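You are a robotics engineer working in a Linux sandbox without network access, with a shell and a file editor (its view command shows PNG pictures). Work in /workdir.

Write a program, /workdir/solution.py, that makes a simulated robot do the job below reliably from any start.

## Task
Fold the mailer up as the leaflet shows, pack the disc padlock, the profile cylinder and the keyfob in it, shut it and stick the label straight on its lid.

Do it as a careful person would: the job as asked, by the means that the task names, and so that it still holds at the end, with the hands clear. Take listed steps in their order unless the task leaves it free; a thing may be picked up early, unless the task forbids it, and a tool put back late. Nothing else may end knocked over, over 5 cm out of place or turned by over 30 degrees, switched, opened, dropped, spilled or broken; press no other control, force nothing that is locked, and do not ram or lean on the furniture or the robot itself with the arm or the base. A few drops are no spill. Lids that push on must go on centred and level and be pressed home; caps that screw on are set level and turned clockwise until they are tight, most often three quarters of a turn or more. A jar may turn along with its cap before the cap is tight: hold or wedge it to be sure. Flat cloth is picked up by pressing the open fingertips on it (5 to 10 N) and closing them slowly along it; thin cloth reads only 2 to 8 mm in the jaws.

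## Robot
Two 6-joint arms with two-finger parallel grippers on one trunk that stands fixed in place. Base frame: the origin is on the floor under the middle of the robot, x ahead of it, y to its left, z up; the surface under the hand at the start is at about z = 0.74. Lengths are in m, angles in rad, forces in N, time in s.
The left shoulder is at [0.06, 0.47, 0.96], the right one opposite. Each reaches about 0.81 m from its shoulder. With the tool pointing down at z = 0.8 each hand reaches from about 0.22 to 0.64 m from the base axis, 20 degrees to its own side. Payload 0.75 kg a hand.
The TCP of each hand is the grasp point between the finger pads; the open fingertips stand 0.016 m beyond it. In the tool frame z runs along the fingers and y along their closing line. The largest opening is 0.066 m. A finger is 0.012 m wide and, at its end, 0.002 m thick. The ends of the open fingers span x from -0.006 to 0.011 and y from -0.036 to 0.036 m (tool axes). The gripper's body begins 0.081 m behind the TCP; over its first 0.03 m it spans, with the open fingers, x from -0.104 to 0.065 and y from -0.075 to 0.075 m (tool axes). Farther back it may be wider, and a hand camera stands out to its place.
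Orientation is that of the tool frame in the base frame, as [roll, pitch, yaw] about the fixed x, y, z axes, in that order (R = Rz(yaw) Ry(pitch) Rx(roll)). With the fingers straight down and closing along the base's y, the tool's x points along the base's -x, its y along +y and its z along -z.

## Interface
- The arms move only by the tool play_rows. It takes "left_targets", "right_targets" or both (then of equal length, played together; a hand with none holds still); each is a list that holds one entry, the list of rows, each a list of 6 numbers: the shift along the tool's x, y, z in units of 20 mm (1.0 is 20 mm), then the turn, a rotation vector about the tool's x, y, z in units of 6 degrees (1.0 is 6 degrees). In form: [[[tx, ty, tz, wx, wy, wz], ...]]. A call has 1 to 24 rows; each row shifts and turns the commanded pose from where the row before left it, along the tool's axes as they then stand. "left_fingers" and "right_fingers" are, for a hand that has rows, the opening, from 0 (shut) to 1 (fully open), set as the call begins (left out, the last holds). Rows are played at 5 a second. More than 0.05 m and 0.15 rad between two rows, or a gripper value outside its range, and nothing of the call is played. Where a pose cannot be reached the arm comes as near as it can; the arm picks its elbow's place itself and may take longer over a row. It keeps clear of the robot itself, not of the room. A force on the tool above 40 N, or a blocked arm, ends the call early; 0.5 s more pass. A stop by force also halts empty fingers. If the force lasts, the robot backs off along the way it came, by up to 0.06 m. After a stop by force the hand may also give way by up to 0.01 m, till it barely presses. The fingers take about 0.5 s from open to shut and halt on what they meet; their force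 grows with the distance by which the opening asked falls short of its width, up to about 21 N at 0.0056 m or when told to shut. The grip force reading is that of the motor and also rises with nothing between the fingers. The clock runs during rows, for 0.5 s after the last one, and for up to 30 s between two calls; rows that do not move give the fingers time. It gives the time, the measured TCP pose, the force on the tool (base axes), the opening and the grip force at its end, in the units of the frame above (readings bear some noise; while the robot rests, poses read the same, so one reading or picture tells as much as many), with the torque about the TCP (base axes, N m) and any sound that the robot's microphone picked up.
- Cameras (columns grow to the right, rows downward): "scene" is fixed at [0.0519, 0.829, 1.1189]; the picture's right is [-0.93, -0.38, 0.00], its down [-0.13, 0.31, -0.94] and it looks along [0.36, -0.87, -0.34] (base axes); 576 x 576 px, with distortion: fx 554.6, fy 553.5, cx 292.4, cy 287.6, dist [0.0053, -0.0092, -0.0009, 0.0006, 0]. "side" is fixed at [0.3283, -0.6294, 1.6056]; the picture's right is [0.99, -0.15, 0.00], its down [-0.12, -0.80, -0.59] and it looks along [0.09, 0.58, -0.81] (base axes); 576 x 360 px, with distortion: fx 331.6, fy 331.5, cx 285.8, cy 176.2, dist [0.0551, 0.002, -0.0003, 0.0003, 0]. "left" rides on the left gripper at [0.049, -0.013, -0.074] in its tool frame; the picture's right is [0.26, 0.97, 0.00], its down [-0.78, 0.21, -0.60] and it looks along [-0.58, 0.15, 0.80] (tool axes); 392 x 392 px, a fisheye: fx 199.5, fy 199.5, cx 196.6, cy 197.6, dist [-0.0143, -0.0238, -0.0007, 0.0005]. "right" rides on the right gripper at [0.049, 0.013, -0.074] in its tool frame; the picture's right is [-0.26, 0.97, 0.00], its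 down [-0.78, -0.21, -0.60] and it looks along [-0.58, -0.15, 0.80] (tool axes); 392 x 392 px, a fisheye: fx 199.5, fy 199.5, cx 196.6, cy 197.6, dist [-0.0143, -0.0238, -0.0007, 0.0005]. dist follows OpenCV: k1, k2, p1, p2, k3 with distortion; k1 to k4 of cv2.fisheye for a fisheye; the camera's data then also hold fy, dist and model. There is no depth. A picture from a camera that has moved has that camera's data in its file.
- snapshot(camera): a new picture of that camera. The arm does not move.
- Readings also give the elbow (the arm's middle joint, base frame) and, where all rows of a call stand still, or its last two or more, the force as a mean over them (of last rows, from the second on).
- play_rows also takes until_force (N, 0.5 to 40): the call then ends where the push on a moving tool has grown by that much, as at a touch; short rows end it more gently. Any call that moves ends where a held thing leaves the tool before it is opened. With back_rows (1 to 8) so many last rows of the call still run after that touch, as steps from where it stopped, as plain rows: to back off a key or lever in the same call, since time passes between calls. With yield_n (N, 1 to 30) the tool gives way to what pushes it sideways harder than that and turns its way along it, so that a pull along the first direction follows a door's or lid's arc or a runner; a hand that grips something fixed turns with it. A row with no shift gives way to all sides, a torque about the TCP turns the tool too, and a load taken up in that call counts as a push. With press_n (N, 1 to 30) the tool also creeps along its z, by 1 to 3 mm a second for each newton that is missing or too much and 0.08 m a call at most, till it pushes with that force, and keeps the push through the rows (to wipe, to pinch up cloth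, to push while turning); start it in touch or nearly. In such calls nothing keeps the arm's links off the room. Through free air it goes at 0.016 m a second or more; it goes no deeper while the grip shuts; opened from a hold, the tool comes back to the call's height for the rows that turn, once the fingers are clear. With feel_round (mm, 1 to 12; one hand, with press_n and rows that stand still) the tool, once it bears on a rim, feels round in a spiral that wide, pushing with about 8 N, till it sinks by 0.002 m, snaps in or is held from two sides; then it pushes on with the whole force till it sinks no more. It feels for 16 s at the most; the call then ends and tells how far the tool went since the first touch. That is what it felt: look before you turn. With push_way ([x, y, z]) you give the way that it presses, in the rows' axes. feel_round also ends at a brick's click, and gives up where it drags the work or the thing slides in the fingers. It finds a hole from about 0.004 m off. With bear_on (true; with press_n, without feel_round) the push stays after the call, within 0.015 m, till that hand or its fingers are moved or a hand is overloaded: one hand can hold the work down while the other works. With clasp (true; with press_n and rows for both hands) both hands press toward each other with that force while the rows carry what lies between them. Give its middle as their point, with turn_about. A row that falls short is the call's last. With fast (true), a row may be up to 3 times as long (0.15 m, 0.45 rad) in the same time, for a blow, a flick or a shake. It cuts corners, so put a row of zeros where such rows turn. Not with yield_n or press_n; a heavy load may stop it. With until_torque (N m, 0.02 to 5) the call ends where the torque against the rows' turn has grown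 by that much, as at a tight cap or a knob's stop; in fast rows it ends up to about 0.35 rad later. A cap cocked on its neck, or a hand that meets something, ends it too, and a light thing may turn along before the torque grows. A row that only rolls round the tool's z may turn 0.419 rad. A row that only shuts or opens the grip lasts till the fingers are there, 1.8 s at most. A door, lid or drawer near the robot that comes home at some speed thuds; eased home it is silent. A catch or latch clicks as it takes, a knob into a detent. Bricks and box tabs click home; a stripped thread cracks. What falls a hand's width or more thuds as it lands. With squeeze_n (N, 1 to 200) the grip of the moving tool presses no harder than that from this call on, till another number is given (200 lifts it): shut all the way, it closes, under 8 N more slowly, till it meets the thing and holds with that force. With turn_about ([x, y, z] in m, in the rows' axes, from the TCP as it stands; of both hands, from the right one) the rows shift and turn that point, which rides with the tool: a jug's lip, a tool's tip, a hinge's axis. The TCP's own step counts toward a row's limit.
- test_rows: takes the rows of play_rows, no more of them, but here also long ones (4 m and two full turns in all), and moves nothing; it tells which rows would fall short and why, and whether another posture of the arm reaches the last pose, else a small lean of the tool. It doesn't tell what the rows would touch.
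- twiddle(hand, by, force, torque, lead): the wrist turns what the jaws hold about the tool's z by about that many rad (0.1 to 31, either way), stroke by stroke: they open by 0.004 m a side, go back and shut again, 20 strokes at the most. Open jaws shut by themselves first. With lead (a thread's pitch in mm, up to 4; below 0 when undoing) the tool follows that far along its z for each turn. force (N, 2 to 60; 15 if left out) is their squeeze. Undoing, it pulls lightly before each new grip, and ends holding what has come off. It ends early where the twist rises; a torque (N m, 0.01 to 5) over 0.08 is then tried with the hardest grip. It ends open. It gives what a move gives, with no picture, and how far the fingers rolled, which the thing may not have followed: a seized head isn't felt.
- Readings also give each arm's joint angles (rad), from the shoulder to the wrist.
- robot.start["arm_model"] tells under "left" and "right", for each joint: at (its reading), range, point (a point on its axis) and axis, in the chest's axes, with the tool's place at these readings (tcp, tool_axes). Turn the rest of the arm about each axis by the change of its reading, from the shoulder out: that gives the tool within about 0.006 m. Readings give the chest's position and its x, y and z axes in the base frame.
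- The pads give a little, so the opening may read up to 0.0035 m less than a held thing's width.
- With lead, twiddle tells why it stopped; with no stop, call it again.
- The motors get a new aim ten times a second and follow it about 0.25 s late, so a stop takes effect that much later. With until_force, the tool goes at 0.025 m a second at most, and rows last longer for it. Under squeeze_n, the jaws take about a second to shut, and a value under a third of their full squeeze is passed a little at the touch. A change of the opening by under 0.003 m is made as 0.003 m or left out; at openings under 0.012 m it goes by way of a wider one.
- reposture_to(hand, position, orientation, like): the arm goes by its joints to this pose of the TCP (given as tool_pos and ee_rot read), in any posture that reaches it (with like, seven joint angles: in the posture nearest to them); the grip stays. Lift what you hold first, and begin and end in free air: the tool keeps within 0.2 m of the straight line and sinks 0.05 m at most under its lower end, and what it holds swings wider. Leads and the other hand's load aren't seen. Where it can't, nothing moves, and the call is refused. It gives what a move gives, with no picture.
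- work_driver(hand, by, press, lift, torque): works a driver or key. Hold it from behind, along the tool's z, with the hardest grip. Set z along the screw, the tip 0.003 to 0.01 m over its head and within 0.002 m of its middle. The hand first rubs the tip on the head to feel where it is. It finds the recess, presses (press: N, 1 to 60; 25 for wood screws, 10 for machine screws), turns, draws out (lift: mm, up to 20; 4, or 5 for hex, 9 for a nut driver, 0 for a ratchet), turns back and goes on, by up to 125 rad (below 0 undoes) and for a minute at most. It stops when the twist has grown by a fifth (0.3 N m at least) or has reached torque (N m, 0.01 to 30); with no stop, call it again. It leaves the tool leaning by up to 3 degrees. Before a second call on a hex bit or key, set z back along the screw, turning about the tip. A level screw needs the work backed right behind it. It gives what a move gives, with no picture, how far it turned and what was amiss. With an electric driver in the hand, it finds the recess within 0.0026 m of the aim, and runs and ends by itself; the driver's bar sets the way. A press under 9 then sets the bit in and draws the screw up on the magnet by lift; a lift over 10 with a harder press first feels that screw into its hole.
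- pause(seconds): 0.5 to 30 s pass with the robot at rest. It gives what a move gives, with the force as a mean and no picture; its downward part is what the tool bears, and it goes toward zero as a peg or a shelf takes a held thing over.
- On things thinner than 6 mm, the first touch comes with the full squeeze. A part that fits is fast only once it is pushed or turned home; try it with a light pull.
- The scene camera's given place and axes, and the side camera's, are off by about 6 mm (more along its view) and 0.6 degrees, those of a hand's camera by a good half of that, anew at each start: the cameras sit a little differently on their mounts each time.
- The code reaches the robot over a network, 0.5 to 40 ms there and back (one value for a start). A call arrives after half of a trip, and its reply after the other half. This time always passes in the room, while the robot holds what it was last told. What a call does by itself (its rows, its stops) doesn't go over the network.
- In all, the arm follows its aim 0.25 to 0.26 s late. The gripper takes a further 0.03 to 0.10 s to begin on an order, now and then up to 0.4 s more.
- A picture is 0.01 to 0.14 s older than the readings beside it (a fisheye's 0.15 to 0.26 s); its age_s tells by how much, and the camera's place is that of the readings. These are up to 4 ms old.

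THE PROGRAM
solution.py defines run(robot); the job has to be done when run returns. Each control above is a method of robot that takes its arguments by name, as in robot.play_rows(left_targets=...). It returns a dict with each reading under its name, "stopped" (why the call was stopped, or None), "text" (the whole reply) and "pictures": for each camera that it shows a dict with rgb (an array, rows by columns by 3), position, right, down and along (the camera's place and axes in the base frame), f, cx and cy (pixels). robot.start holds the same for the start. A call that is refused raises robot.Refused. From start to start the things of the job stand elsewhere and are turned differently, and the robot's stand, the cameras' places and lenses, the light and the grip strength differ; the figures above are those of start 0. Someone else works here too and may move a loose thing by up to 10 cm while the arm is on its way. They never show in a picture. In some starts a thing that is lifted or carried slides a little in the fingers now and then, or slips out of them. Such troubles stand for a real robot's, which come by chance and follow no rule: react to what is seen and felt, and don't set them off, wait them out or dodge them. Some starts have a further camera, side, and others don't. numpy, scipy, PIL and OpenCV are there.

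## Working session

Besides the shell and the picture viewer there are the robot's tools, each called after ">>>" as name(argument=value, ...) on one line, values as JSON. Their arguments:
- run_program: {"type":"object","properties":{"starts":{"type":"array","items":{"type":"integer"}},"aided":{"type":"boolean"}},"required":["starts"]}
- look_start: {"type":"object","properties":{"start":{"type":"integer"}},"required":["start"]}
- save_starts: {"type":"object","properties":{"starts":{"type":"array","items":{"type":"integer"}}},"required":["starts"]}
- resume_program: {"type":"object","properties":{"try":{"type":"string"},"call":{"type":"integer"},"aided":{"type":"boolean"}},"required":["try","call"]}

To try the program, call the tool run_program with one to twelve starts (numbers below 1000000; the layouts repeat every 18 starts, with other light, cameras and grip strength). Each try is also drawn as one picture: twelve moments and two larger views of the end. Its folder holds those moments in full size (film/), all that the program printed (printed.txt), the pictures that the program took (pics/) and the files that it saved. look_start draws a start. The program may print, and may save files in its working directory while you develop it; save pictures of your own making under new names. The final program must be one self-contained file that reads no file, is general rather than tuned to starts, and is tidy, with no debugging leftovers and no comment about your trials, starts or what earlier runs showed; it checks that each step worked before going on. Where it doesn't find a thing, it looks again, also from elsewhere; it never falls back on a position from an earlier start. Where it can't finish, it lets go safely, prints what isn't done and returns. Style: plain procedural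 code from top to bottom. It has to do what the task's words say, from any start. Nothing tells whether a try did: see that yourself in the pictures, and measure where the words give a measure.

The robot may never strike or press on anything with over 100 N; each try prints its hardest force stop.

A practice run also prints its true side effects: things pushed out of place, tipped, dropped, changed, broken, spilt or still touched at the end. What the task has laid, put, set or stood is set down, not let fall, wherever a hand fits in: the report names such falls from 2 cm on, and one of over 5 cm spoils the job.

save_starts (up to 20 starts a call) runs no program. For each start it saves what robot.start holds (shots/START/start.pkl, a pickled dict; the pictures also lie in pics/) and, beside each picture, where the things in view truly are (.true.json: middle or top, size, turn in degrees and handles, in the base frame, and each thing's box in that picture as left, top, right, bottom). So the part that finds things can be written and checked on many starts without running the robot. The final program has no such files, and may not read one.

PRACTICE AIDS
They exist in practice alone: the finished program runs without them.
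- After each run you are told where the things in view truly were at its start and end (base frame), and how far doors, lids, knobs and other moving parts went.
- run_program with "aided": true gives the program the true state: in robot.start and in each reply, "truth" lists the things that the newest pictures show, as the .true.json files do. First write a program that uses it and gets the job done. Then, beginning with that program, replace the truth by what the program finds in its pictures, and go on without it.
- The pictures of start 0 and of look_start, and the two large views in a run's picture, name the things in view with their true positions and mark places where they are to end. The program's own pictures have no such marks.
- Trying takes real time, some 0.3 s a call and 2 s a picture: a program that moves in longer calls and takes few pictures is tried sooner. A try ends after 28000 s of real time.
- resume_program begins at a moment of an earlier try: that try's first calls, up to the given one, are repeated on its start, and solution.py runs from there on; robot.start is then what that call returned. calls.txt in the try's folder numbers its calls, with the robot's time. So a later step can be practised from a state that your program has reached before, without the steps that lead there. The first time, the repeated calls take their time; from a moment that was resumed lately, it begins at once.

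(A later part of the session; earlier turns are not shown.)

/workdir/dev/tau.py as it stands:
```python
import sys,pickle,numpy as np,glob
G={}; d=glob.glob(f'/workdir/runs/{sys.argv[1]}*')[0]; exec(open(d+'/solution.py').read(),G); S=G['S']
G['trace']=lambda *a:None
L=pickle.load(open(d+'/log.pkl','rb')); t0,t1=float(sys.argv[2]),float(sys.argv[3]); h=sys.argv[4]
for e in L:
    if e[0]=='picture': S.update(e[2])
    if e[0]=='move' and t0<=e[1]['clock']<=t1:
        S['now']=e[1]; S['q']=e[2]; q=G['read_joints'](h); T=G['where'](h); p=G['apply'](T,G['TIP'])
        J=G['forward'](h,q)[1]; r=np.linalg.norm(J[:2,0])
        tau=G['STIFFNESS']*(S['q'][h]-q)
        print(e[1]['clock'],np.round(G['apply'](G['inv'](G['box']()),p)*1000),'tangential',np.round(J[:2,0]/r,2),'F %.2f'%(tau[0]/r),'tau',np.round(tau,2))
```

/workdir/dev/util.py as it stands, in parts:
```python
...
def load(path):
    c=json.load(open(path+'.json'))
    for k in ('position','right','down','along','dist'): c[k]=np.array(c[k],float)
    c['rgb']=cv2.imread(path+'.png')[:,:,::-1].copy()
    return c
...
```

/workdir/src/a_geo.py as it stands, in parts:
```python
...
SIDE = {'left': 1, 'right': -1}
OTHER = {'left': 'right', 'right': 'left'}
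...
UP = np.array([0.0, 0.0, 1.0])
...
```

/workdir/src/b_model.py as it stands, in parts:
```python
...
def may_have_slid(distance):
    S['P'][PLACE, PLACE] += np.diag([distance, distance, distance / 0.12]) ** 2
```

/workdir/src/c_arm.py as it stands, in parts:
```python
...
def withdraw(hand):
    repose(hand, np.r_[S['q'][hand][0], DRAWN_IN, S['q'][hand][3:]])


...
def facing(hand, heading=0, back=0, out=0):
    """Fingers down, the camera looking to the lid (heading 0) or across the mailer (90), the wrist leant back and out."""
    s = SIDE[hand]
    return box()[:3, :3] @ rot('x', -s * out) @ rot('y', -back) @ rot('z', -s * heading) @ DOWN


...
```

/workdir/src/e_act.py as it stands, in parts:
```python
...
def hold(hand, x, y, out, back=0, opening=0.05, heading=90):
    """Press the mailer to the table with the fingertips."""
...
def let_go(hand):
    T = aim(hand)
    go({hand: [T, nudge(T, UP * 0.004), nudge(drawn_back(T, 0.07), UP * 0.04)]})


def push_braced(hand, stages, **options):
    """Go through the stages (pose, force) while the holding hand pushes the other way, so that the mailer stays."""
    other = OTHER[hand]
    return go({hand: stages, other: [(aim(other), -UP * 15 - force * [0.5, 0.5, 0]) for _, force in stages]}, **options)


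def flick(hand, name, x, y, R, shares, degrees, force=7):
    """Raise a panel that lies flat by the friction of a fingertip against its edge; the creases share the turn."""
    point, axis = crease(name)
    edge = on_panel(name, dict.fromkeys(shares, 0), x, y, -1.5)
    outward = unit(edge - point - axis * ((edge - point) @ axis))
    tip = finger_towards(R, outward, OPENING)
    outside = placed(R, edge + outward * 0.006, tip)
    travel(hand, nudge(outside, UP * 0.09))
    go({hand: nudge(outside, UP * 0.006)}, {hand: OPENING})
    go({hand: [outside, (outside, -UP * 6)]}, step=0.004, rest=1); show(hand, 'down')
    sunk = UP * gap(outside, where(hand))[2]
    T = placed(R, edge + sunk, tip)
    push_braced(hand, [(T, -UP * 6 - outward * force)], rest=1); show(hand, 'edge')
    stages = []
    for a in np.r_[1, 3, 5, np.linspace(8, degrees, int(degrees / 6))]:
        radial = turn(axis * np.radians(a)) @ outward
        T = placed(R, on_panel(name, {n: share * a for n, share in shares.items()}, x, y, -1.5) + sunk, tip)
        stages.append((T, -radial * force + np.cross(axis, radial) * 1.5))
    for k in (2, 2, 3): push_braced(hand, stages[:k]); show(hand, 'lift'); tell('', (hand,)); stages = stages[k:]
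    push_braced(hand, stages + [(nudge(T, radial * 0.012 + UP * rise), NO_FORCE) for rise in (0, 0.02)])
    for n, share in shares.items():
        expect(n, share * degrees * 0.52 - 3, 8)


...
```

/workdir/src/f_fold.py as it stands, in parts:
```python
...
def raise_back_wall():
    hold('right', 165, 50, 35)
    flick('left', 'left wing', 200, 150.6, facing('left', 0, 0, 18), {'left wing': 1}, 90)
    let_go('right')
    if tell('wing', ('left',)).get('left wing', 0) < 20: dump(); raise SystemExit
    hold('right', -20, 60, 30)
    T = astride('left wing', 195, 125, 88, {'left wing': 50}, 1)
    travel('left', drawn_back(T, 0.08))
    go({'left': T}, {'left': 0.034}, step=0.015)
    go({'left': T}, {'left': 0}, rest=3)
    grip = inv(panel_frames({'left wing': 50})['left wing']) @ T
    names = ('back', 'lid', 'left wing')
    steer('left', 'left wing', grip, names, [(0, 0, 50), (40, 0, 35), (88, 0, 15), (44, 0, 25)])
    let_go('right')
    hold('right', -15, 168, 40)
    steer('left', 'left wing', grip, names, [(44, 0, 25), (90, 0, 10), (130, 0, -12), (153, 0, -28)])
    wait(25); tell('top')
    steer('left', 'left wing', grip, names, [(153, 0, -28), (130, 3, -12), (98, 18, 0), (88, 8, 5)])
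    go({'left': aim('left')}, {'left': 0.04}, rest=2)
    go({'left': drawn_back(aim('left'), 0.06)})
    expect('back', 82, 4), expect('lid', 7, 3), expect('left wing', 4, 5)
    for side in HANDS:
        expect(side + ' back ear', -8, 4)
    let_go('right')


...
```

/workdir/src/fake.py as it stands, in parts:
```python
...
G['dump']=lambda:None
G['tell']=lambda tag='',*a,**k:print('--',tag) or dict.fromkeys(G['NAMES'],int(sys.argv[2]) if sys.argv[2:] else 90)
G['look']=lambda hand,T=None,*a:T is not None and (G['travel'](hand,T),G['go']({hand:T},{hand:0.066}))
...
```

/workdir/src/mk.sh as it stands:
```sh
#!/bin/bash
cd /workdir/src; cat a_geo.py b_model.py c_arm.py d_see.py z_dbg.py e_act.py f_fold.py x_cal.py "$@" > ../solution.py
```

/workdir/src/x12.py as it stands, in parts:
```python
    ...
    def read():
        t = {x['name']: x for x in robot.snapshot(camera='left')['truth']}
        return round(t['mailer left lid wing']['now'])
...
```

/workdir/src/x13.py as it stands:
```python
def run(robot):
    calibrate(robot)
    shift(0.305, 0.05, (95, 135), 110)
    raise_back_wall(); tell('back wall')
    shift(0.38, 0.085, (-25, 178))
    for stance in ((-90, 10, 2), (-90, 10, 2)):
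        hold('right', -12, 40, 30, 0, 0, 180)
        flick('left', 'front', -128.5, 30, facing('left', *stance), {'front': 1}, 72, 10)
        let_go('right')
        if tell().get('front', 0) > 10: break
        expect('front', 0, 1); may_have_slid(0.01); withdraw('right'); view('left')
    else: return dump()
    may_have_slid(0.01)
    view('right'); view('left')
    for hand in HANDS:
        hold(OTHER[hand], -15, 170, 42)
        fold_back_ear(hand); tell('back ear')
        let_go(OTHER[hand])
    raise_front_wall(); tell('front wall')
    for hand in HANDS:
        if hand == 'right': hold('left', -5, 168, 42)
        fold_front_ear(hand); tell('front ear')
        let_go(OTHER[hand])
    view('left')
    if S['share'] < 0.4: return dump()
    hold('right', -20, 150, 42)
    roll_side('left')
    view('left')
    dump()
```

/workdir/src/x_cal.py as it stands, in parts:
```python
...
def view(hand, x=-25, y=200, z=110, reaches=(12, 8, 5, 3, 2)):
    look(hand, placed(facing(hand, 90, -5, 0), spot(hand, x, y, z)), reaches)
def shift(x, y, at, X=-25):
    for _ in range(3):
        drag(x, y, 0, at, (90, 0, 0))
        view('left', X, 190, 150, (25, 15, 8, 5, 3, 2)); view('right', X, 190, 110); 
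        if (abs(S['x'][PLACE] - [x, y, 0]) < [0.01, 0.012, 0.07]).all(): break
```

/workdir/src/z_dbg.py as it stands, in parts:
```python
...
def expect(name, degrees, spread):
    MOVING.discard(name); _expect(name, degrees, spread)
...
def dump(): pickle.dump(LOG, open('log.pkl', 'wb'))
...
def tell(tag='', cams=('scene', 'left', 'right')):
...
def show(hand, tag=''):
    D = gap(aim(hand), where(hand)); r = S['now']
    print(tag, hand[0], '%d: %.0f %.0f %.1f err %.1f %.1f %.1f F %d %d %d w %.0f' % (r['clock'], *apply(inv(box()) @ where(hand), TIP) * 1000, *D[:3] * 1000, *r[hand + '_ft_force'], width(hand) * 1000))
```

```bash
cd /workdir && python3 dev/tau.py 031 84 92 left; echo; python3 dev/tau.py 031 208 216 left; echo; python3 dev/tau.py 031 208 216 right; ls runs/031_start12/pics | tr '\n' ' ' | cut -c1-1500; python3 - <<'E'
import pickle
L=pickle.load(open('/workdir/runs/031_start12/log.pkl','rb'))
for e in L:
    if e[0]=='truth' and 208<e[3]<216: print(e[3],e[1],{k:v for k,v in e[2].items() if k in('centre','tilt','yaw')})
E
```

```text
85.0 [199. 125.  11.] tangential [-0.54 -0.84] F -0.13 tau [-0.07  0.83 -0.25  0.22 -0.18 -0.15]
86.3 [199. 119.  11.] tangential [-0.55 -0.83] F -0.23 tau [-0.12  0.34 -0.34  0.5  -0.04 -0.12]
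87.7 [199. 119.  12.] tangential [-0.55 -0.83] F -0.40 tau [-0.21 -1.33  0.42  0.81  0.02 -0.11]
88.7 [199. 119.  17.] tangential [-0.55 -0.83] F -0.35 tau [-0.18 -1.34  0.16  0.75  0.05 -0.09]
89.8 [199. 114.  33.] tangential [-0.56 -0.83] F -0.25 tau [-0.13 -1.8   0.46  0.63 -0.05 -0.03]

208.2 [-101.   29.   13.] tangential [-0.84 -0.54] F 0.33 tau [ 0.13  0.08  1.57 -0.58 -0.3   0.14]
209.9 [-101.   29.    7.] tangential [-0.84 -0.54] F 0.27 tau [ 0.11  0.82  0.06 -0.23  0.02  0.07]
211.4 [-96.  30.   7.] tangential [-0.84 -0.55] F 0.49 tau [ 0.2   0.02 -0.09 -1.18  0.03  0.09]
212.8 [-85.  37.   8.] tangential [-0.82 -0.57] F 3.23 tau [ 1.33 -1.94  0.18 -0.26  0.19  0.15]
213.8 [-85.  36.  12.] tangential [-0.82 -0.57] F 3.12 tau [ 1.29 -2.57 -0.05  0.01  0.39  0.15]
214.9 [-55.  47.  36.] tangential [-0.78 -0.63] F 9.00 tau [ 3.79 -1.78  2.05  0.93  0.51 -0.04]

208.2 [-11. -41.   3.] tangential [-0.85  0.53] F 0.30 tau [ 0.18 -0.87  1.27 -0.48 -0.28  0.05]
209.9 [-11. -41.   3.] tangential [-0.85  0.53] F 0.30 tau [ 0.18 -0.93  1.28 -0.49 -0.28  0.05]
211.4 [-12. -42.   3.] tangential [-0.85  0.52] F 0.28 tau [ 0.17 -0.7   1.19 -0.19 -0.54  0.02]
212.8 [-12. -43.   3.] tangential [-0.85  0.53] F 0.37 tau [ 0.22 -0.18  0.8   0.14 -0.72  0.03]
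213.8 [-12. -43.   3.] tangential [-0.85  0.53] F 0.36 tau [ 0.21 -0.11  0.51  0.13 -0.65  0.02]
214.9 [-13. -43.   3.] tangential [-0.85  0.52] F 0.29 tau [ 0.17 -0.16  1.17  0.32 -0.94 -0.03]
000_left.json 000_left.png 000_right.json 000_right.png 000_scene.json 000_scene.png 000_side.json 000_side.png 003_left.json 003_left.png 004_right.json 004_right.png 008_left.json 008_left.png 010_left.json 010_left.png 013_left.json 013_left.png 015_left.json 015_left.png 019_right.json 019_right.png 022_right.json 022_right.png 024_right.json 024_right.png 027_right.json 027_right.png 044_left.json 044_left.png 048_right.json 048_right.png 059_left.json 059_left.png 062_right.json 062_right.png 078_left.json 078_left.png 081_left.json 081_left.png 083_left.json 083_left.png 087_left.json 087_left.png 114_scene.json 114_scene.png 115_left.json 115_left.png 116_right.json 116_right.png 122_scene.json 122_scene.png 123_left.json 123_left.png 124_right.json 124_right.png 139_left.json 139_left.png 142_right.json 142_right.png 157_left.json 157_left.png 159_left.json 159_left.png 161_left.json 161_left.png 164_scene.json 164_scene.png 165_left.json 165_left.png 166_right.json 166_right.png 172_left.json 172_left.png 187_left.json 187_left.png 189_left.json 189_left.png 191_left.json 191_left.png 194_scene.json 194_scene.png 195_left.json 195_left.png 196_right.json 196_right.png 202_left.json 202_left.png 
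212.8 {'front': 0.8, 'left front ear': 0.0, 'right outer wall': 0.0, 'back': 78.6, 'right front ear': 0.2, 'right back ear': -7.0, 'right wall top': -0.1, 'left outer wall': 0.0, 'lid': 2.9, 'right inner wall': 0.1} {'centre': [0.389, 0.088, 0.741], 'yaw': -92.0, 'tilt': 0}
213.8 {'front': 4.8, 'left front ear': 0.0, 'right outer wall': 0.0, 'back': 78.6, 'right front ear': 0.2, 'right back ear': -7.0, 'right wall top': -0.1, 'left outer wall': 0.0, 'lid': 2.9, 'right inner wall': 0.1} {'centre': [0.389, 0.088, 0.741], 'yaw': -92.0, 'tilt': 0}
214.9 {'front': 0.0, 'right outer wall': 0.0, 'left front ear': 0.0, 'back': 78.6, 'right front ear': 0.2, 'left outer wall': 0.0, 'right back ear': -7.0, 'right wall top': -0.1, 'left wall top': -0.1, 'lid': 2.9} {'centre': [0.388, 0.088, 0.741], 'yaw': -93.0, 'tilt': 0}
```

```bash
cd /workdir && python3 - <<'E'
import cv2,numpy as np
ims=[cv2.imread(f'runs/031_start12/pics/{n}_left.png') for n in ('157','159','161','078','081','083')]
out=[cv2.resize(i[150:310,20:380],None,fx=1.5,fy=1.5,interpolation=cv2.INTER_CUBIC) for i in ims]
cv2.imwrite('v/a.png',np.hstack([np.vstack(out[:3]),np.vstack(out[3:])]))
E
```

```text
(no output)
```

View /workdir/v/a.png

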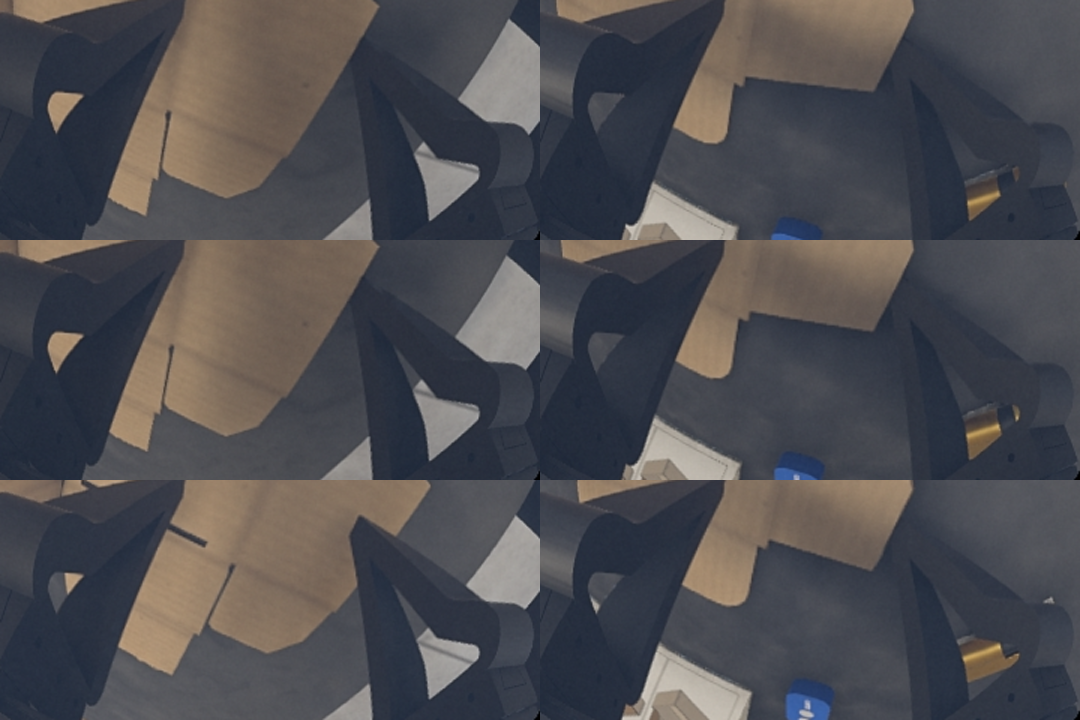

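```bash
cd /workdir/src && python3 - <<'E'
s=open('e_act.py').read()
s=s.replace("force * [0.5, 0.5, 0]","force * [0.7, 0.7, 0]").replace("; show(hand, 'down')","")
s=s.replace("    for k in (2, 2, 3): push_braced(hand, stages[:k]); show(hand, 'lift'); tell('', (hand,)); stages = stages[k:]\n","    for k in (4, 1, 2) * (name == 'front'): push_braced(hand, stages[:k]); show(hand, 'lift'); tell('', (hand,)); stages = stages[k:]\n")
open('e_act.py','w').write(s)
s=open('x13.py').read()
a=s.index("    for stance in"); b=s.index("    else: return dump()")
s=s[:a]+'''    for hand, stance, force in (('left', (-90, 10, 8), 5.5), ('right', (90, 12, 14), 6), ('right', (90, 12, 14), 9)):
        hold(OTHER[hand], -12, 28, 35, 0, 0, 180)
        flick(hand, 'front', -128.5, 22 * SIDE[hand], facing(hand, *stance), {'front': 1}, 72, force)
        let_go(OTHER[hand])
        if tell().get('front', 0) > 10: break
        expect('front', 0, 1); may_have_slid(0.01); withdraw('right'); withdraw('left'); view('left')
'''+s[b:]
open('x13.py','w').write(s)
E
sed -i "s/dict.fromkeys(G\['NAMES'\],int(sys.argv\[2\]) if sys.argv\[2:\] else 90)/dict(dict.fromkeys(G['NAMES'],90),front=int(sys.argv[2]) if sys.argv[2:] else 90)/" fake.py
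./mk.sh x13.py && python3 fake.py 12 0 | grep -v '^--' | grep -v feeder
```

```text
   128.6 CLOSE slab left 8 [-102.   23.    6.]
   139.5 REPOSE tuck left 13 [ 13.  52. 148.]
   144.2 CLOSE slab right 4 [-102.  -24.   13.]
   153.4 NEAR LIMIT/JUMP left [-12.  68. 100.] [0.57 0.31 2.05 0.92 0.65 2.99] [-0.02 -0.07  0.01 -0.07  0.05  0.07]
   156.1 REPOSE other right 12 [-55. -24. 103.]
   156.1 REPOSE tuck left 13 [ 13.  52. 148.]
   161.5 CLOSE slab right 4 [-102.  -24.   13.]
   171.1 NEAR LIMIT/JUMP left [-12.  68. 100.] [0.57 0.31 2.05 0.92 0.65 2.99] [-0.02 -0.07  0.01 -0.07  0.05  0.07]
   173.8 REPOSE other right 12 [-55. -24. 103.]
   173.8 REPOSE tuck left 13 [ 13.  52. 148.]
calls 144 time 174.5
```

```bash
cd /workdir/src && sed -i "s/(90, 12, 14)/(90, 9, 14)/g; s/hold(OTHER\[hand\], -12, 28, 35, 0, 0, 180)/hold(OTHER[hand], -12, 28, 35, 0, 0, 180 if hand == 'left' else 170)/" x13.py && ./mk.sh x13.py && python3 fake.py 12 0 | grep -v '^--' | grep -v feeder
```

```text
   128.6 CLOSE slab left 8 [-102.   23.    6.]
   139.5 REPOSE tuck left 11 [ 10.  52. 149.]
   147.2 CLOSE other right 8 [-96. -23.   5.]
   156.1 REPOSE other right 10 [-55. -23. 101.]
   156.1 REPOSE tuck left 11 [ 10.  52. 149.]
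   164.7 CLOSE other right 8 [-96. -23.   5.]
   173.8 REPOSE other right 10 [-55. -23. 101.]
   173.8 REPOSE tuck left 11 [ 10.  52. 149.]
calls 144 time 174.5
```

>>> run_program(starts=[12], aided=true)

```text
start 12: the program ran to its end; ended at 301 s after 198 calls; force stops 0; side effects: none; picture: runs/032_start12/film.png
truly, at the start (base frame, m): mailer middle [0.336, 0.004, 0.741], turned -64.0 degrees; disc padlock middle [0.687, 0.405, 0.749], turned -6.0 degrees; mailer inside top [0.34, 0.006, 0.743], turned -64.0 degrees; profile cylinder middle [0.541, 0.304, 0.748], turned 146.0 degrees; keyfob middle [0.681, 0.216, 0.748], turned 13.0 degrees; label middle [0.5, -0.33, 0.815], turned -95.0 degrees; mailer right outer wall middle [0.396, -0.119, 0.741], turned to 0.0 degrees (shut 90.0, open 0.0); mailer front wall middle [0.251, -0.038, 0.741], turned to 0.0 degrees (shut 90.0, open 0.0); mailer left lid wing middle [0.454, 0.192, 0.741], turned to 0.0 degrees (shut 90.0, open 0.0); mailer back wall middle [0.422, 0.046, 0.741], turned to -0.0 degrees (shut 90.0, open 0.0); mailer right front ear middle [0.308, -0.152, 0.741], turned to -0.0 degrees (shut 90.0, open 0.0); mailer right wall top middle [0.412, -0.152, 0.741], turned to 0.0 degrees (shut 90.0, open 0.0); mailer right back ear middle [0.476, -0.07, 0.741], turned to 0.0 degrees (shut 90.0, open 0.0); mailer left back ear middle [0.364, 0.159, 0.741], turned to 0.0 degrees (shut 90.0, open 0.0); mailer right inner wall middle [0.428, -0.185, 0.741], turned to 0.0 degrees (shut 90.0, open 0.0); mailer left outer wall middle [0.276, 0.127, 0.741], turned to 0.0 degrees (shut 90.0, open 0.0)
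truly, at the end (base frame, m): mailer middle [0.392, 0.088, 0.741], turned -86.0 degrees; disc padlock middle [0.687, 0.405, 0.749], turned -6.0 degrees; mailer inside top [0.396, 0.088, 0.743], turned -86.0 degrees; profile cylinder middle [0.541, 0.304, 0.748], turned 146.0 degrees; keyfob middle [0.681, 0.216, 0.748], turned 13.0 degrees; label middle [0.5, -0.33, 0.815], turned -95.0 degrees; mailer left inner wall middle [0.377, 0.298, 0.742], turned to 0.0 degrees (shut 90.0, open 0.0); mailer left wall top middle [0.379, 0.261, 0.742], turned to -0.0 degrees (shut 90.0, open 0.0); mailer left lid wing middle [0.466, 0.211, 0.867], turned to 4.9 degrees (shut 90.0, open 0.0); mailer left outer wall middle [0.382, 0.225, 0.742], turned to 0.0 degrees (shut 90.0, open 0.0); mailer left back ear middle [0.454, 0.22, 0.772], turned to -8.2 degrees (shut 90.0, open 0.0); mailer left front ear middle [0.289, 0.208, 0.742], turned to 0.0 degrees (shut 90.0, open 0.0); mailer lid middle [0.476, 0.094, 0.866], turned to 1.7 degrees (shut 90.0, open 0.0); mailer back wall middle [0.46, 0.093, 0.775], turned to 78.8 degrees (shut 90.0, open 0.0); mailer front wall middle [0.297, 0.081, 0.742], turned to 0.0 degrees (shut 90.0, open 0.0); mailer tuck flap middle [0.491, 0.095, 0.955], turned to 0.0 degrees (shut 90.0, open 0.0)
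truly, parts that move: mailer right outer wall turns from 90 (shut) to 0 (open) degrees: 0 at the start, -0.1 to 0.3 on the way, 0 at the end; mailer front wall turns from 90 (shut) to 0 (open) degrees: 0 at the start, 0 to 0.1 on the way, 0 at the end; mailer left lid wing turns from 90 (shut) to 0 (open) degrees: 0 at the start, -26.6 to 50.6 on the way, 4.9 at the end; mailer back wall turns from 90 (shut) to 0 (open) degrees: -0 at the start, -0 to 85.1 on the way, 78.8 at the end; mailer right front ear turns from 90 (shut) to 0 (open) degrees: -0 at the start, -0 to 0.6 on the way, 0.6 at the end; mailer right wall top turns from 90 (shut) to 0 (open) degrees: 0 at the start, -0.1 to 0.8 on the way, -0.1 at the end; mailer right back ear turns from 90 (shut) to 0 (open) degrees: 0 at the start, -19.4 to 0 on the way, -8.2 at the end; mailer left back ear turns from 90 (shut) to 0 (open) degrees: 0 at the start, -19.4 to 0 on the way, -8.2 at the end
look left 0.98 [0.315 0.044 0.058] 
look right 0.98 [0.315 0.044 0.059] 
look left 0.95 [0.304 0.051 0.009] 
look right 0.97 [0.304 0.051 0.009] 
edge l 86: 199 119 11.0 err -1.4 -0.3 -0.5 F -9 15 12 w 66
wing t94 (-3 3 0 tilt 0) LW=42
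top t159 (-3 4 0 tilt 0) back=146 LBE=-19 LW=-27 RBE=-19
back wall t169 (-3 5 0 tilt 0) back=83 LBE=-8 LW=5 RBE=-8
look left 0.87 [0.383 0.088 0.005] back=82 lid=12 LBE=-9 LW=4 RBE=-10
look right 0.92 [0.384 0.087 0.005] back=81 lid=12 LBE=-9 LW=-8 RBE=-10
edge l 209: -100 22 7.5 err -4.2 -0.4 -0.3 F -12 4 11 w 66
lift l 211: -74 29 19.4 err 21.1 6.7 2.1 F 0 0 -7 w 66
 t211 (-3 3 0 tilt 0) back=79 lid=2 RBE=-8
lift l 212: -74 29 25.9 err 20.3 6.6 1.9 F 0 0 -7 w 66
 t212 (-3 3 0 tilt 0) back=79 lid=2 RBE=-8
lift l 213: -72 32 38.0 err 18.0 9.2 1.1 F -1 0 -6 w 66
 t213 (-4 3 0 tilt 0) back=79 lid=2 RBE=-8
 t219 (-3 4 0 tilt 0) back=79 lid=2 LW=5 RBE=-8
look left 0.87 [ 0.383  0.088 -0.004] back=81 lid=12 LBE=-9 LW=-8 RBE=-10
edge r 246: -93 -24 5.1 err 3.1 -0.7 -0.2 F -12 -8 8 w 66
lift r 248: -48 -38 20.9 err 46.9 -14.8 6.2 F 2 3 -4 w 66
 t248 (-1 1 0 tilt 0) back=79 lid=2 LBE=-8
lift r 249: -48 -38 25.1 err 45.8 -15.1 3.7 F 1 1 -5 w 66
 t249 (-1 1 0 tilt 0) back=79 lid=2 LBE=-8
lift r 250: -46 -39 35.5 err 43.6 -16.3 1.3 F 0 1 -5 w 66
 t250 (-1 1 0 tilt 0) back=79 lid=2 LBE=-8 RBE=-8
 t255 (-1 1 0 tilt 0) back=79 lid=2 LBE=-8 LW=5
look left 0.89 [ 0.385  0.088 -0.002] back=81 lid=13 LBE=-9 LW=-9 RBE=-10
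edge r 281: -87 -25 5.4 err 8.8 -1.6 -0.0 F -13 -1 9 w 66
lift r 283: -29 -47 20.7 err 65.7 -24.0 5.9 F 2 2 -5 w 66
 t283 (6 1 4 tilt 0) back=79 LBE=-8 RBE=-8
lift r 284: -29 -48 27.2 err 64.6 -24.6 5.7 F 0 0 -4 w 66
 t284 (6 1 4 tilt 0) back=79 LBE=-8 RBE=-8
lift r 285: -29 -50 35.4 err 61.0 -26.7 1.0 F 0 0 -5 w 66
 t285 (6 1 4 tilt 0) back=79 LBE=-8 RBE=-8
 t291 (7 0 4 tilt 0) back=79 lid=2 LBE=-8 LW=5
look left 0.9 [0.395 0.086 0.066] back=81 lid=13 LBE=-9 LW=-8 RBE=-10
```

```bash
cd /workdir/src && python3 - <<'E'
s=open('e_act.py').read()
s=s.replace("for k in (4, 1, 2) * (name == 'front')","for k in (2, 2, 2) * (degrees == 72)")
s=s.replace("    push_braced(hand, [(T, -UP * 6 - outward * force)], rest=1)","    push_braced(hand, [(T, -UP * 6 - outward * (force + 3)), (T, -UP * 4 - outward * force)], rest=1)")
open('e_act.py','w').write(s)
s=open('f_fold.py').read()
s=s.replace("    flick('left', 'left wing', 200","    flick('left', 'left wing', 200, 150.6, facing('left', 0, 0, 9), {'left wing': 1}, 72)\n    if tell('wing', ('left',)).get('left wing', 0) < 20: flick('left', 'left wing', 200")
open('f_fold.py','w').write(s)
s=open('x13.py').read()
s=s.replace("shift(0.38, 0.085","shift(0.415, 0.085").replace("(('left', (-90, 10, 8), 5.5), ('right', (90, 9, 14), 6), ('right', (90, 9, 14), 9))","(('left', (-90, 22, -6), 7), ('right', (90, 22, 8), 7))").replace("hold(OTHER[hand], -12, 28, 35, 0, 0, 180 if hand == 'left' else 170)","hold(OTHER[hand], -8, 40, 38, 0, 0, 180 if hand == 'left' else 170)")
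open('x13.py','w').write(s)
E
./mk.sh x13.py && python3 fake.py 12 0 | grep -v '^--' | grep -v feeder
```

```text
   128.7 NEAR LIMIT/JUMP left [-104.   21.   74.] [ 1.15  0.45  1.8  -0.52  0.88  3.03] [-0.    0.06  0.02 -0.03 -0.07  0.05]
   128.7 UNREACHABLE left [-104.   21.   46.] 0.0026 [ 1.15  0.52  1.81 -0.55  0.82  3.05]
   143.0 NEAR LIMIT/JUMP left [-11.  72.  77.] [0.49 0.44 1.96 1.03 0.68 3.  ] [ 0.03  0.06 -0.01  0.06 -0.04 -0.05]
calls 125 time 160.9
```

```bash
cd /workdir/src && sed -i "s/(-90, 22, -6)/(90, 22, -6)/; s/180 if hand == 'left' else 170/180 if hand == 'left' else 160/" x13.py && ./mk.sh x13.py && python3 fake.py 12 0 | grep -v '^--' | grep -v feeder
```

```text
   133.4 CLOSE other left 8 [-98.  21.  12.]
   133.4 CLOSE other right 3 [ -8. -40.   3.]
   143.0 UNREACHABLE left [-12.  71.  77.] 0.0053 [ 0.49  0.43  1.96  1.03  0.68 -3.05]
   149.4 NEAR LIMIT/JUMP left [-13.  39.   3.] [ 0.56  0.66  1.88  1.24  0.58 -3.05] [0. 0. 0. 0. 0. 0.]
   151.3 CLOSE other right 7 [-98. -24.  12.]
   151.3 CLOSE other left 7 [-13.  39.   3.]
   160.2 REPOSE tuck left 12 [ 10.  71. 148.]
calls 125 time 160.9
```

>>> run_program(starts=[12], aided=true)

```text
start 12: the program ran to its end; ended at 280 s after 188 calls; force stops 1, the hardest at 40 N; side effects: none; picture: runs/033_start12/film.png
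truly, at the start (base frame, m): mailer middle [0.336, 0.004, 0.741], turned -64.0 degrees; disc padlock middle [0.687, 0.405, 0.749], turned -6.0 degrees; mailer inside top [0.34, 0.006, 0.743], turned -64.0 degrees; profile cylinder middle [0.541, 0.304, 0.748], turned 146.0 degrees; keyfob middle [0.681, 0.216, 0.748], turned 13.0 degrees; label middle [0.5, -0.33, 0.815], turned -95.0 degrees; mailer right outer wall middle [0.396, -0.119, 0.741], turned to 0.0 degrees (shut 90.0, open 0.0); mailer front wall middle [0.251, -0.038, 0.741], turned to 0.0 degrees (shut 90.0, open 0.0); mailer left lid wing middle [0.454, 0.192, 0.741], turned to 0.0 degrees (shut 90.0, open 0.0); mailer back wall middle [0.422, 0.046, 0.741], turned to -0.0 degrees (shut 90.0, open 0.0); mailer right front ear middle [0.308, -0.152, 0.741], turned to -0.0 degrees (shut 90.0, open 0.0); mailer right wall top middle [0.412, -0.152, 0.741], turned to 0.0 degrees (shut 90.0, open 0.0); mailer right back ear middle [0.476, -0.07, 0.741], turned to 0.0 degrees (shut 90.0, open 0.0); mailer left back ear middle [0.364, 0.159, 0.741], turned to 0.0 degrees (shut 90.0, open 0.0); mailer right inner wall middle [0.428, -0.185, 0.741], turned to 0.0 degrees (shut 90.0, open 0.0); mailer left outer wall middle [0.276, 0.127, 0.741], turned to 0.0 degrees (shut 90.0, open 0.0)
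truly, at the end (base frame, m): mailer middle [0.429, 0.09, 0.741], turned -87.0 degrees; disc padlock middle [0.687, 0.405, 0.749], turned -6.0 degrees; mailer inside top [0.433, 0.09, 0.743], turned -87.0 degrees; profile cylinder middle [0.541, 0.304, 0.748], turned 146.0 degrees; keyfob middle [0.681, 0.216, 0.748], turned 13.0 degrees; label middle [0.5, -0.33, 0.815], turned -95.0 degrees; mailer left inner wall middle [0.419, 0.3, 0.742], turned to 0.1 degrees (shut 90.0, open 0.0); mailer left wall top middle [0.421, 0.264, 0.742], turned to -0.1 degrees (shut 90.0, open 0.0); mailer left lid wing middle [0.511, 0.211, 0.866], turned to 4.1 degrees (shut 90.0, open 0.0); mailer left outer wall middle [0.423, 0.227, 0.742], turned to 0.0 degrees (shut 90.0, open 0.0); mailer left back ear middle [0.496, 0.22, 0.772], turned to -8.6 degrees (shut 90.0, open 0.0); mailer left front ear middle [0.33, 0.213, 0.742], turned to 0.0 degrees (shut 90.0, open 0.0); mailer lid middle [0.518, 0.094, 0.865], turned to 0.3 degrees (shut 90.0, open 0.0); mailer back wall middle [0.498, 0.093, 0.774], turned to 77.3 degrees (shut 90.0, open 0.0); mailer front wall middle [0.335, 0.085, 0.742], turned to 0.7 degrees (shut 90.0, open 0.0); mailer tuck flap middle [0.538, 0.095, 0.953], turned to 0.0 degrees (shut 90.0, open 0.0)
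truly, parts that move: mailer right outer wall turns from 90 (shut) to 0 (open) degrees: 0 at the start, 0 to 0.9 on the way, 0 at the end; mailer front wall turns from 90 (shut) to 0 (open) degrees: 0 at the start, 0 to 6.1 on the way, 0.7 at the end; mailer left lid wing turns from 90 (shut) to 0 (open) degrees: 0 at the start, -26.3 to 49.1 on the way, 4.1 at the end; mailer back wall turns from 90 (shut) to 0 (open) degrees: -0 at the start, -0 to 84.9 on the way, 77.3 at the end; mailer right front ear turns from 90 (shut) to 0 (open) degrees: -0 at the start, -0 to 1 on the way, 0.9 at the end; mailer right wall top turns from 90 (shut) to 0 (open) degrees: 0 at the start, -0.1 to 0.6 on the way, -0.1 at the end; mailer right back ear turns from 90 (shut) to 0 (open) degrees: 0 at the start, -20.1 to 0 on the way, -8.6 at the end; mailer left back ear turns from 90 (shut) to 0 (open) degrees: 0 at the start, -20.1 to 0 on the way, -8.6 at the end
look left 0.97 [0.316 0.043 0.067] 
look right 0.97 [0.317 0.044 0.068] 
look left 0.95 [0.303 0.051 0.004] 
look right 0.97 [0.303 0.051 0.004] 
edge l 86: 199 118 5.5 err -0.9 -0.3 -0.4 F -14 19 10 w 66
lift l 88: 199 118 5.6 err -0.5 -0.6 -3.3 F -1 11 -7 w 66
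 t88 (-4 3 0 tilt 0) 
lift l 89: 200 117 10.8 err 0.1 -0.5 -3.2 F 4 10 -7 w 66
 t89 (-3 4 0 tilt 0) LW=6
lift l 90: 200 115 22.6 err 0.3 0.0 -3.0 F -1 10 -4 w 66
 t90 (-3 4 0 tilt 0) LW=17
wing t93 (-3 4 0 tilt 0) LW=33
wing t96 (-3 4 0 tilt 0) LW=33
top t161 (-4 4 0 tilt 0) back=144 LBE=-20 LW=-26 RBE=-20
back wall t170 (-3 4 0 tilt 0) back=84 LBE=-9 LW=4 RBE=-9
   ! 185.1 stopped in row 4 (left hand): the force on the tool passed its limit at 40 N (the readings are from after the stop); the commanded pose is now the measured one []
look left 0.85 [0.323 0.058 0.003] back=84 lid=12 LBE=-9 LW=4 RBE=-10
look right 0.89 [0.323 0.057 0.003] back=84 lid=12 LBE=-10 LW=-8 RBE=-10
look left 0.84 [0.424 0.087 0.001] back=84 lid=12 LBE=-10 LW=-7 RBE=-10
look right 0.89 [ 0.423  0.086 -0.001] back=83 lid=12 LBE=-10 LW=-7 RBE=-10
edge l 224: -99 22 14.1 err -1.0 0.8 -0.4 F -14 9 8 w 66
lift l 225: -98 22 14.8 err -0.2 1.4 -3.2 F -9 -3 -7 w 66
 t225 (-5 4 -1 tilt 0) back=78 RBE=-9
lift l 226: -97 23 20.8 err 0.2 1.8 -3.1 F -10 -2 -8 w 66
 t226 (-5 4 -1 tilt 0) back=78 front=6 RBE=-9
lift l 227: -68 39 38.7 err 26.5 17.7 1.6 F 0 0 -6 w 66
 t227 (-4 4 -1 tilt 0) back=78 RBE=-9
 t233 (-2 6 -1 tilt 0) back=78 RBE=-9
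look left 0.87 [ 0.425  0.09  -0.023] back=83 lid=12 LBE=-10 LW=-7 RBE=-10
edge r 260: -89 -27 12.1 err 9.5 -3.6 0.0 F -9 1 7 w 66
lift r 262: -57 -41 20.1 err 40.4 -17.7 4.3 F 2 2 -5 w 66
 t262 (4 0 4 tilt 0) back=77 LBE=-9
lift r 263: -45 -46 27.4 err 52.3 -23.3 5.8 F 2 6 -6 w 66
 t263 (4 0 4 tilt 0) back=77 LBE=-9 RBE=-9
lift r 263: -42 -47 38.1 err 51.8 -24.0 3.3 F 3 5 -5 w 66
 t263 (4 0 4 tilt 0) back=77 LBE=-9 RBE=-9
 t269 (4 0 4 tilt 0) back=77 LBE=-9 LW=4
look left 0.86 [0.433 0.088 0.043] back=83 lid=13 LBE=-10 LW=-6 RBE=-10
```

```bash
cd /workdir/src && python3 - <<'E'
s=open('e_act.py').read()
s=s.replace("for a in np.r_[1, 3, 5, np.linspace(8, degrees, int(degrees / 6))]:","for a in (np.r_[1, 3, 5, np.linspace(8, degrees, int(degrees / 6))] if name != 'front' else np.r_[1:20, 20:73:2]):")
s=s.replace("for k in (2, 2, 2) * (degrees == 72): push_braced(hand, stages[:k]); show(hand, 'lift'); tell('', (hand,));","for k in (6, 2, 2, 2, 3, 4, 6) * (name == 'front'): push_braced(hand, stages[:k]); show(hand, 'lift'); print({n: v for n, v in tell('', (hand,)).items() if 'front' in n or 'outer' in n});")
open('e_act.py','w').write(s)
s=open('f_fold.py').read()
a=s.index("    flick('left', 'left wing', 200"); b=s.index("flick('left', 'left wing', 200",a+20)
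s=s[:a]+"    "+s[b:]
open('f_fold.py','w').write(s)
s=open('x13.py').read()
s=s.replace("(('left', (90, 22, -6), 7), ('right', (90, 22, 8), 7))","(('left', (90, 16, -3), 7),)").replace("shift(0.415","shift(0.40").replace("-8, 40, 38","-8, 48, 38")
open('x13.py','w').write(s)
E
./mk.sh x13.py && python3 fake.py 12 0 | grep -v '^--' | grep -v "feeder\|{"
```

```text
   124.4 NEAR LIMIT/JUMP right [ -8. -59.  33.] [ 0.84  0.79  1.45  0.89  0.56 -3.  ] [ 0.01  0.07 -0.05  0.02 -0.02 -0.02]
   132.5 CLOSE other left 5 [-97.  22.   9.]
   132.5 CLOSE other right 5 [ -8. -48.   3.]
   141.4 NEAR LIMIT/JUMP right [ -8. -48.   3.] [ 0.85  0.88  1.4   0.93  0.53 -3.03] [0. 0. 0. 0. 0. 0.]
calls 105 time 150.8
```

>>> run_program(starts=[12], aided=true)

```text
start 12: the program ran to its end; ended at 235 s after 149 calls; force stops 0; side effects: none; picture: runs/034_start12/film.png
truly, at the start (base frame, m): mailer middle [0.336, 0.004, 0.741], turned -64.0 degrees; disc padlock middle [0.687, 0.405, 0.749], turned -6.0 degrees; mailer inside top [0.34, 0.006, 0.743], turned -64.0 degrees; profile cylinder middle [0.541, 0.304, 0.748], turned 146.0 degrees; keyfob middle [0.681, 0.216, 0.748], turned 13.0 degrees; label middle [0.5, -0.33, 0.815], turned -95.0 degrees; mailer right outer wall middle [0.396, -0.119, 0.741], turned to 0.0 degrees (shut 90.0, open 0.0); mailer front wall middle [0.251, -0.038, 0.741], turned to 0.0 degrees (shut 90.0, open 0.0); mailer left lid wing middle [0.454, 0.192, 0.741], turned to 0.0 degrees (shut 90.0, open 0.0); mailer back wall middle [0.422, 0.046, 0.741], turned to -0.0 degrees (shut 90.0, open 0.0); mailer right front ear middle [0.308, -0.152, 0.741], turned to -0.0 degrees (shut 90.0, open 0.0); mailer right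 wall top middle [0.412, -0.152, 0.741], turned to 0.0 degrees (shut 90.0, open 0.0); mailer right back ear middle [0.476, -0.07, 0.741], turned to 0.0 degrees (shut 90.0, open 0.0); mailer left back ear middle [0.364, 0.159, 0.741], turned to 0.0 degrees (shut 90.0, open 0.0); mailer right inner wall middle [0.428, -0.185, 0.741], turned to 0.0 degrees (shut 90.0, open 0.0); mailer left outer wall middle [0.276, 0.127, 0.741], turned to 0.0 degrees (shut 90.0, open 0.0)
truly, at the end (base frame, m): mailer middle [0.403, 0.093, 0.741], turned -91.0 degrees; disc padlock middle [0.687, 0.405, 0.749], turned -6.0 degrees; mailer inside top [0.407, 0.093, 0.743], turned -91.0 degrees; profile cylinder middle [0.541, 0.304, 0.748], turned 146.0 degrees; keyfob middle [0.681, 0.216, 0.748], turned 13.0 degrees; label middle [0.5, -0.33, 0.815], turned -95.0 degrees; mailer left inner wall middle [0.407, 0.303, 0.742], turned to 0.1 degrees (shut 90.0, open 0.0); mailer left wall top middle [0.407, 0.267, 0.742], turned to -0.1 degrees (shut 90.0, open 0.0); mailer left lid wing middle [0.488, 0.208, 0.867], turned to 5.0 degrees (shut 90.0, open 0.0); mailer left outer wall middle [0.406, 0.23, 0.742], turned to 0.0 degrees (shut 90.0, open 0.0); mailer left front ear middle [0.312, 0.222, 0.742], turned to 0.0 degrees (shut 90.0, open 0.0); mailer left back ear middle [0.478, 0.219, 0.772], turned to -8.5 degrees (shut 90.0, open 0.0); mailer lid middle [0.487, 0.091, 0.866], turned to 2.6 degrees (shut 90.0, open 0.0); mailer back wall middle [0.471, 0.092, 0.774], turned to 78.5 degrees (shut 90.0, open 0.0); mailer front wall middle [0.308, 0.095, 0.742], turned to 0.0 degrees (shut 90.0, open 0.0); mailer tuck flap middle [0.501, 0.091, 0.955], turned to 0.0 degrees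 (shut 90.0, open 0.0)
truly, parts that move: mailer right outer wall turns from 90 (shut) to 0 (open) degrees: 0 at the start, -0.1 to 0.1 on the way, 0 at the end; mailer front wall turns from 90 (shut) to 0 (open) degrees: 0 at the start, 0 to 10.6 on the way, 0 at the end; mailer left lid wing turns from 90 (shut) to 0 (open) degrees: 0 at the start, -26.8 to 50.7 on the way, 5 at the end; mailer back wall turns from 90 (shut) to 0 (open) degrees: -0 at the start, -0 to 85.6 on the way, 78.5 at the end; mailer right front ear turns from 90 (shut) to 0 (open) degrees: -0 at the start, -0 to 0.3 on the way, 0.3 at the end; mailer right wall top turns from 90 (shut) to 0 (open) degrees: 0 at the start, -0.1 to 0.7 on the way, -0.1 at the end; mailer right back ear turns from 90 (shut) to 0 (open) degrees: 0 at the start, -19.9 to 0 on the way, -8.5 at the end; mailer left back ear turns from 90 (shut) to 0 (open) degrees: 0 at the start, -8.5 to 0 on the way, -8.5 at the end
look left 0.97 [0.316 0.044 0.061] 
look right 0.97 [0.316 0.044 0.062] 
look left 0.96 [0.303 0.05  0.007] 
look right 0.97 [0.303 0.05  0.006] 
edge l 86: 199 119 10.8 err -0.7 0.1 -0.7 F -10 17 11 w 66
wing t94 (-4 3 1 tilt 0) LW=42
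top t159 (-4 3 1 tilt 0) back=146 LW=-27 RBE=-20
back wall t168 (-4 4 1 tilt 0) back=84 LBE=-8 LW=5 RBE=-8
look left 0.88 [0.403 0.088 0.003] back=81 lid=11 LBE=-9 LW=4 RBE=-10
look right 0.95 [0.403 0.088 0.003] back=80 lid=11 LBE=-9 LW=-5 RBE=-10
edge l 209: -98 21 10.2 err -1.4 -0.9 -0.6 F -13 4 9 w 66
lift l 211: -95 23 15.0 err 1.9 1.0 -2.8 F -9 -4 -8 w 66
 t211 (-3 3 -1 tilt 0) back=78 front=4 lid=3 RBE=-8
{'front': 4.0, 'right outer wall': 0.0, 'right front ear': 0.3, 'left front ear': 0.0, 'left outer wall': 0.0}
lift l 212: -95 23 17.4 err 1.9 1.1 -2.8 F -7 -6 -8 w 66
 t212 (-3 3 -1 tilt 0) back=78 front=6 lid=3 RBE=-8
{'front': 6.0, 'right outer wall': 0.0, 'right front ear': 0.3, 'left front ear': 0.0}
lift l 213: -94 23 19.9 err 2.0 1.2 -2.6 F -7 -4 -8 w 66
 t213 (-2 3 -1 tilt 0) back=78 front=8 lid=3 RBE=-8
{'front': 8.2, 'right outer wall': 0.0, 'right front ear': 0.3, 'left front ear': 0.0}
lift l 214: -94 23 22.4 err 2.2 1.3 -2.4 F -8 -4 -9 w 66
 t214 (-2 3 -1 tilt 0) back=78 front=11 lid=3 RBE=-8
{'front': 10.6, 'right outer wall': 0.0, 'right front ear': 0.3, 'left front ear': 0.0}
lift l 215: -67 35 30.2 err 27.7 13.9 2.0 F 0 1 -5 w 66
 t215 (-2 3 -1 tilt 0) back=78 lid=3 RBE=-8
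{'front': 0.0, 'right outer wall': 0.1, 'right front ear': 0.3, 'left front ear': 0.0, 'left outer wall': 0.0}
lift l 217: -67 35 33.3 err 26.7 13.2 0.6 F 0 1 -6 w 66
 t217 (-2 3 -1 tilt 0) back=78 lid=3 RBE=-8
{'front': 0.0, 'right outer wall': 0.1, 'right front ear': 0.3, 'left front ear': 0.0, 'left outer wall': 0.0}
lift l 219: -66 34 43.8 err 22.8 12.6 -0.8 F -1 0 -5 w 66
 t219 (-2 3 -1 tilt 0) back=78 lid=3 RBE=-8
{'front': 0.0, 'right outer wall': 0.1, 'right front ear': 0.3, 'left front ear': 0.0, 'left outer wall': 0.0}
 t227 (0 5 -1 tilt 0) back=78 lid=3 RBE=-8
look left 0.91 [ 0.406  0.091 -0.026] back=80 lid=11 LBE=-9 LW=-5 RBE=-10
```

```bash
cd /workdir/src && python3 - <<'E'
s=open('e_act.py').read()
s=s.replace("for k in (6, 2, 2, 2, 3, 4, 6) * (name == 'front'): push_braced(hand, stages[:k]); show(hand, 'lift'); print({n: v for n, v in tell('', (hand,)).items() if 'front' in n or 'outer' in n});","for k in (8, 6, 8) * (name == 'front'): push_braced(hand, stages[:k]); show(hand, 'lift'); tell('', (hand,));")
s=s.replace("outward * (force + 3))","outward * 9)")
open('e_act.py','w').write(s)
s=open('x13.py').read()
s=s.replace("(('left', (90, 16, -3), 7),)","(('left', (-90, 12, 6), 3.5), ('left', (-90, 4, 8), 4))").replace("-8, 48, 38, 0, 0, 180 if hand == 'left' else 160","-8, 40, 33, 0, 0, 170")
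s=s.replace("    else: return dump()\n","""    else:
        hold('right', -8, 40, 33, 0, 0, 170)
        flick('left', 'left front ear', -92, 158.4, facing('left', 0, 0, 14), {'left front ear': 1}, 60); tell('ear')
        flick('left', 'left inner wall', 0, 243, facing('left', 0, 0, 14), {'left outer wall': 0.5, 'left wall top': 0.25, 'left inner wall': 0.25}, 90); tell('side')
        return dump()
""")
open('x13.py','w').write(s)
E
./mk.sh x13.py && python3 fake.py 12 0 | grep -v '^--' | grep -v "feeder\|{"
```

```text
calls 143 time 196.2
```

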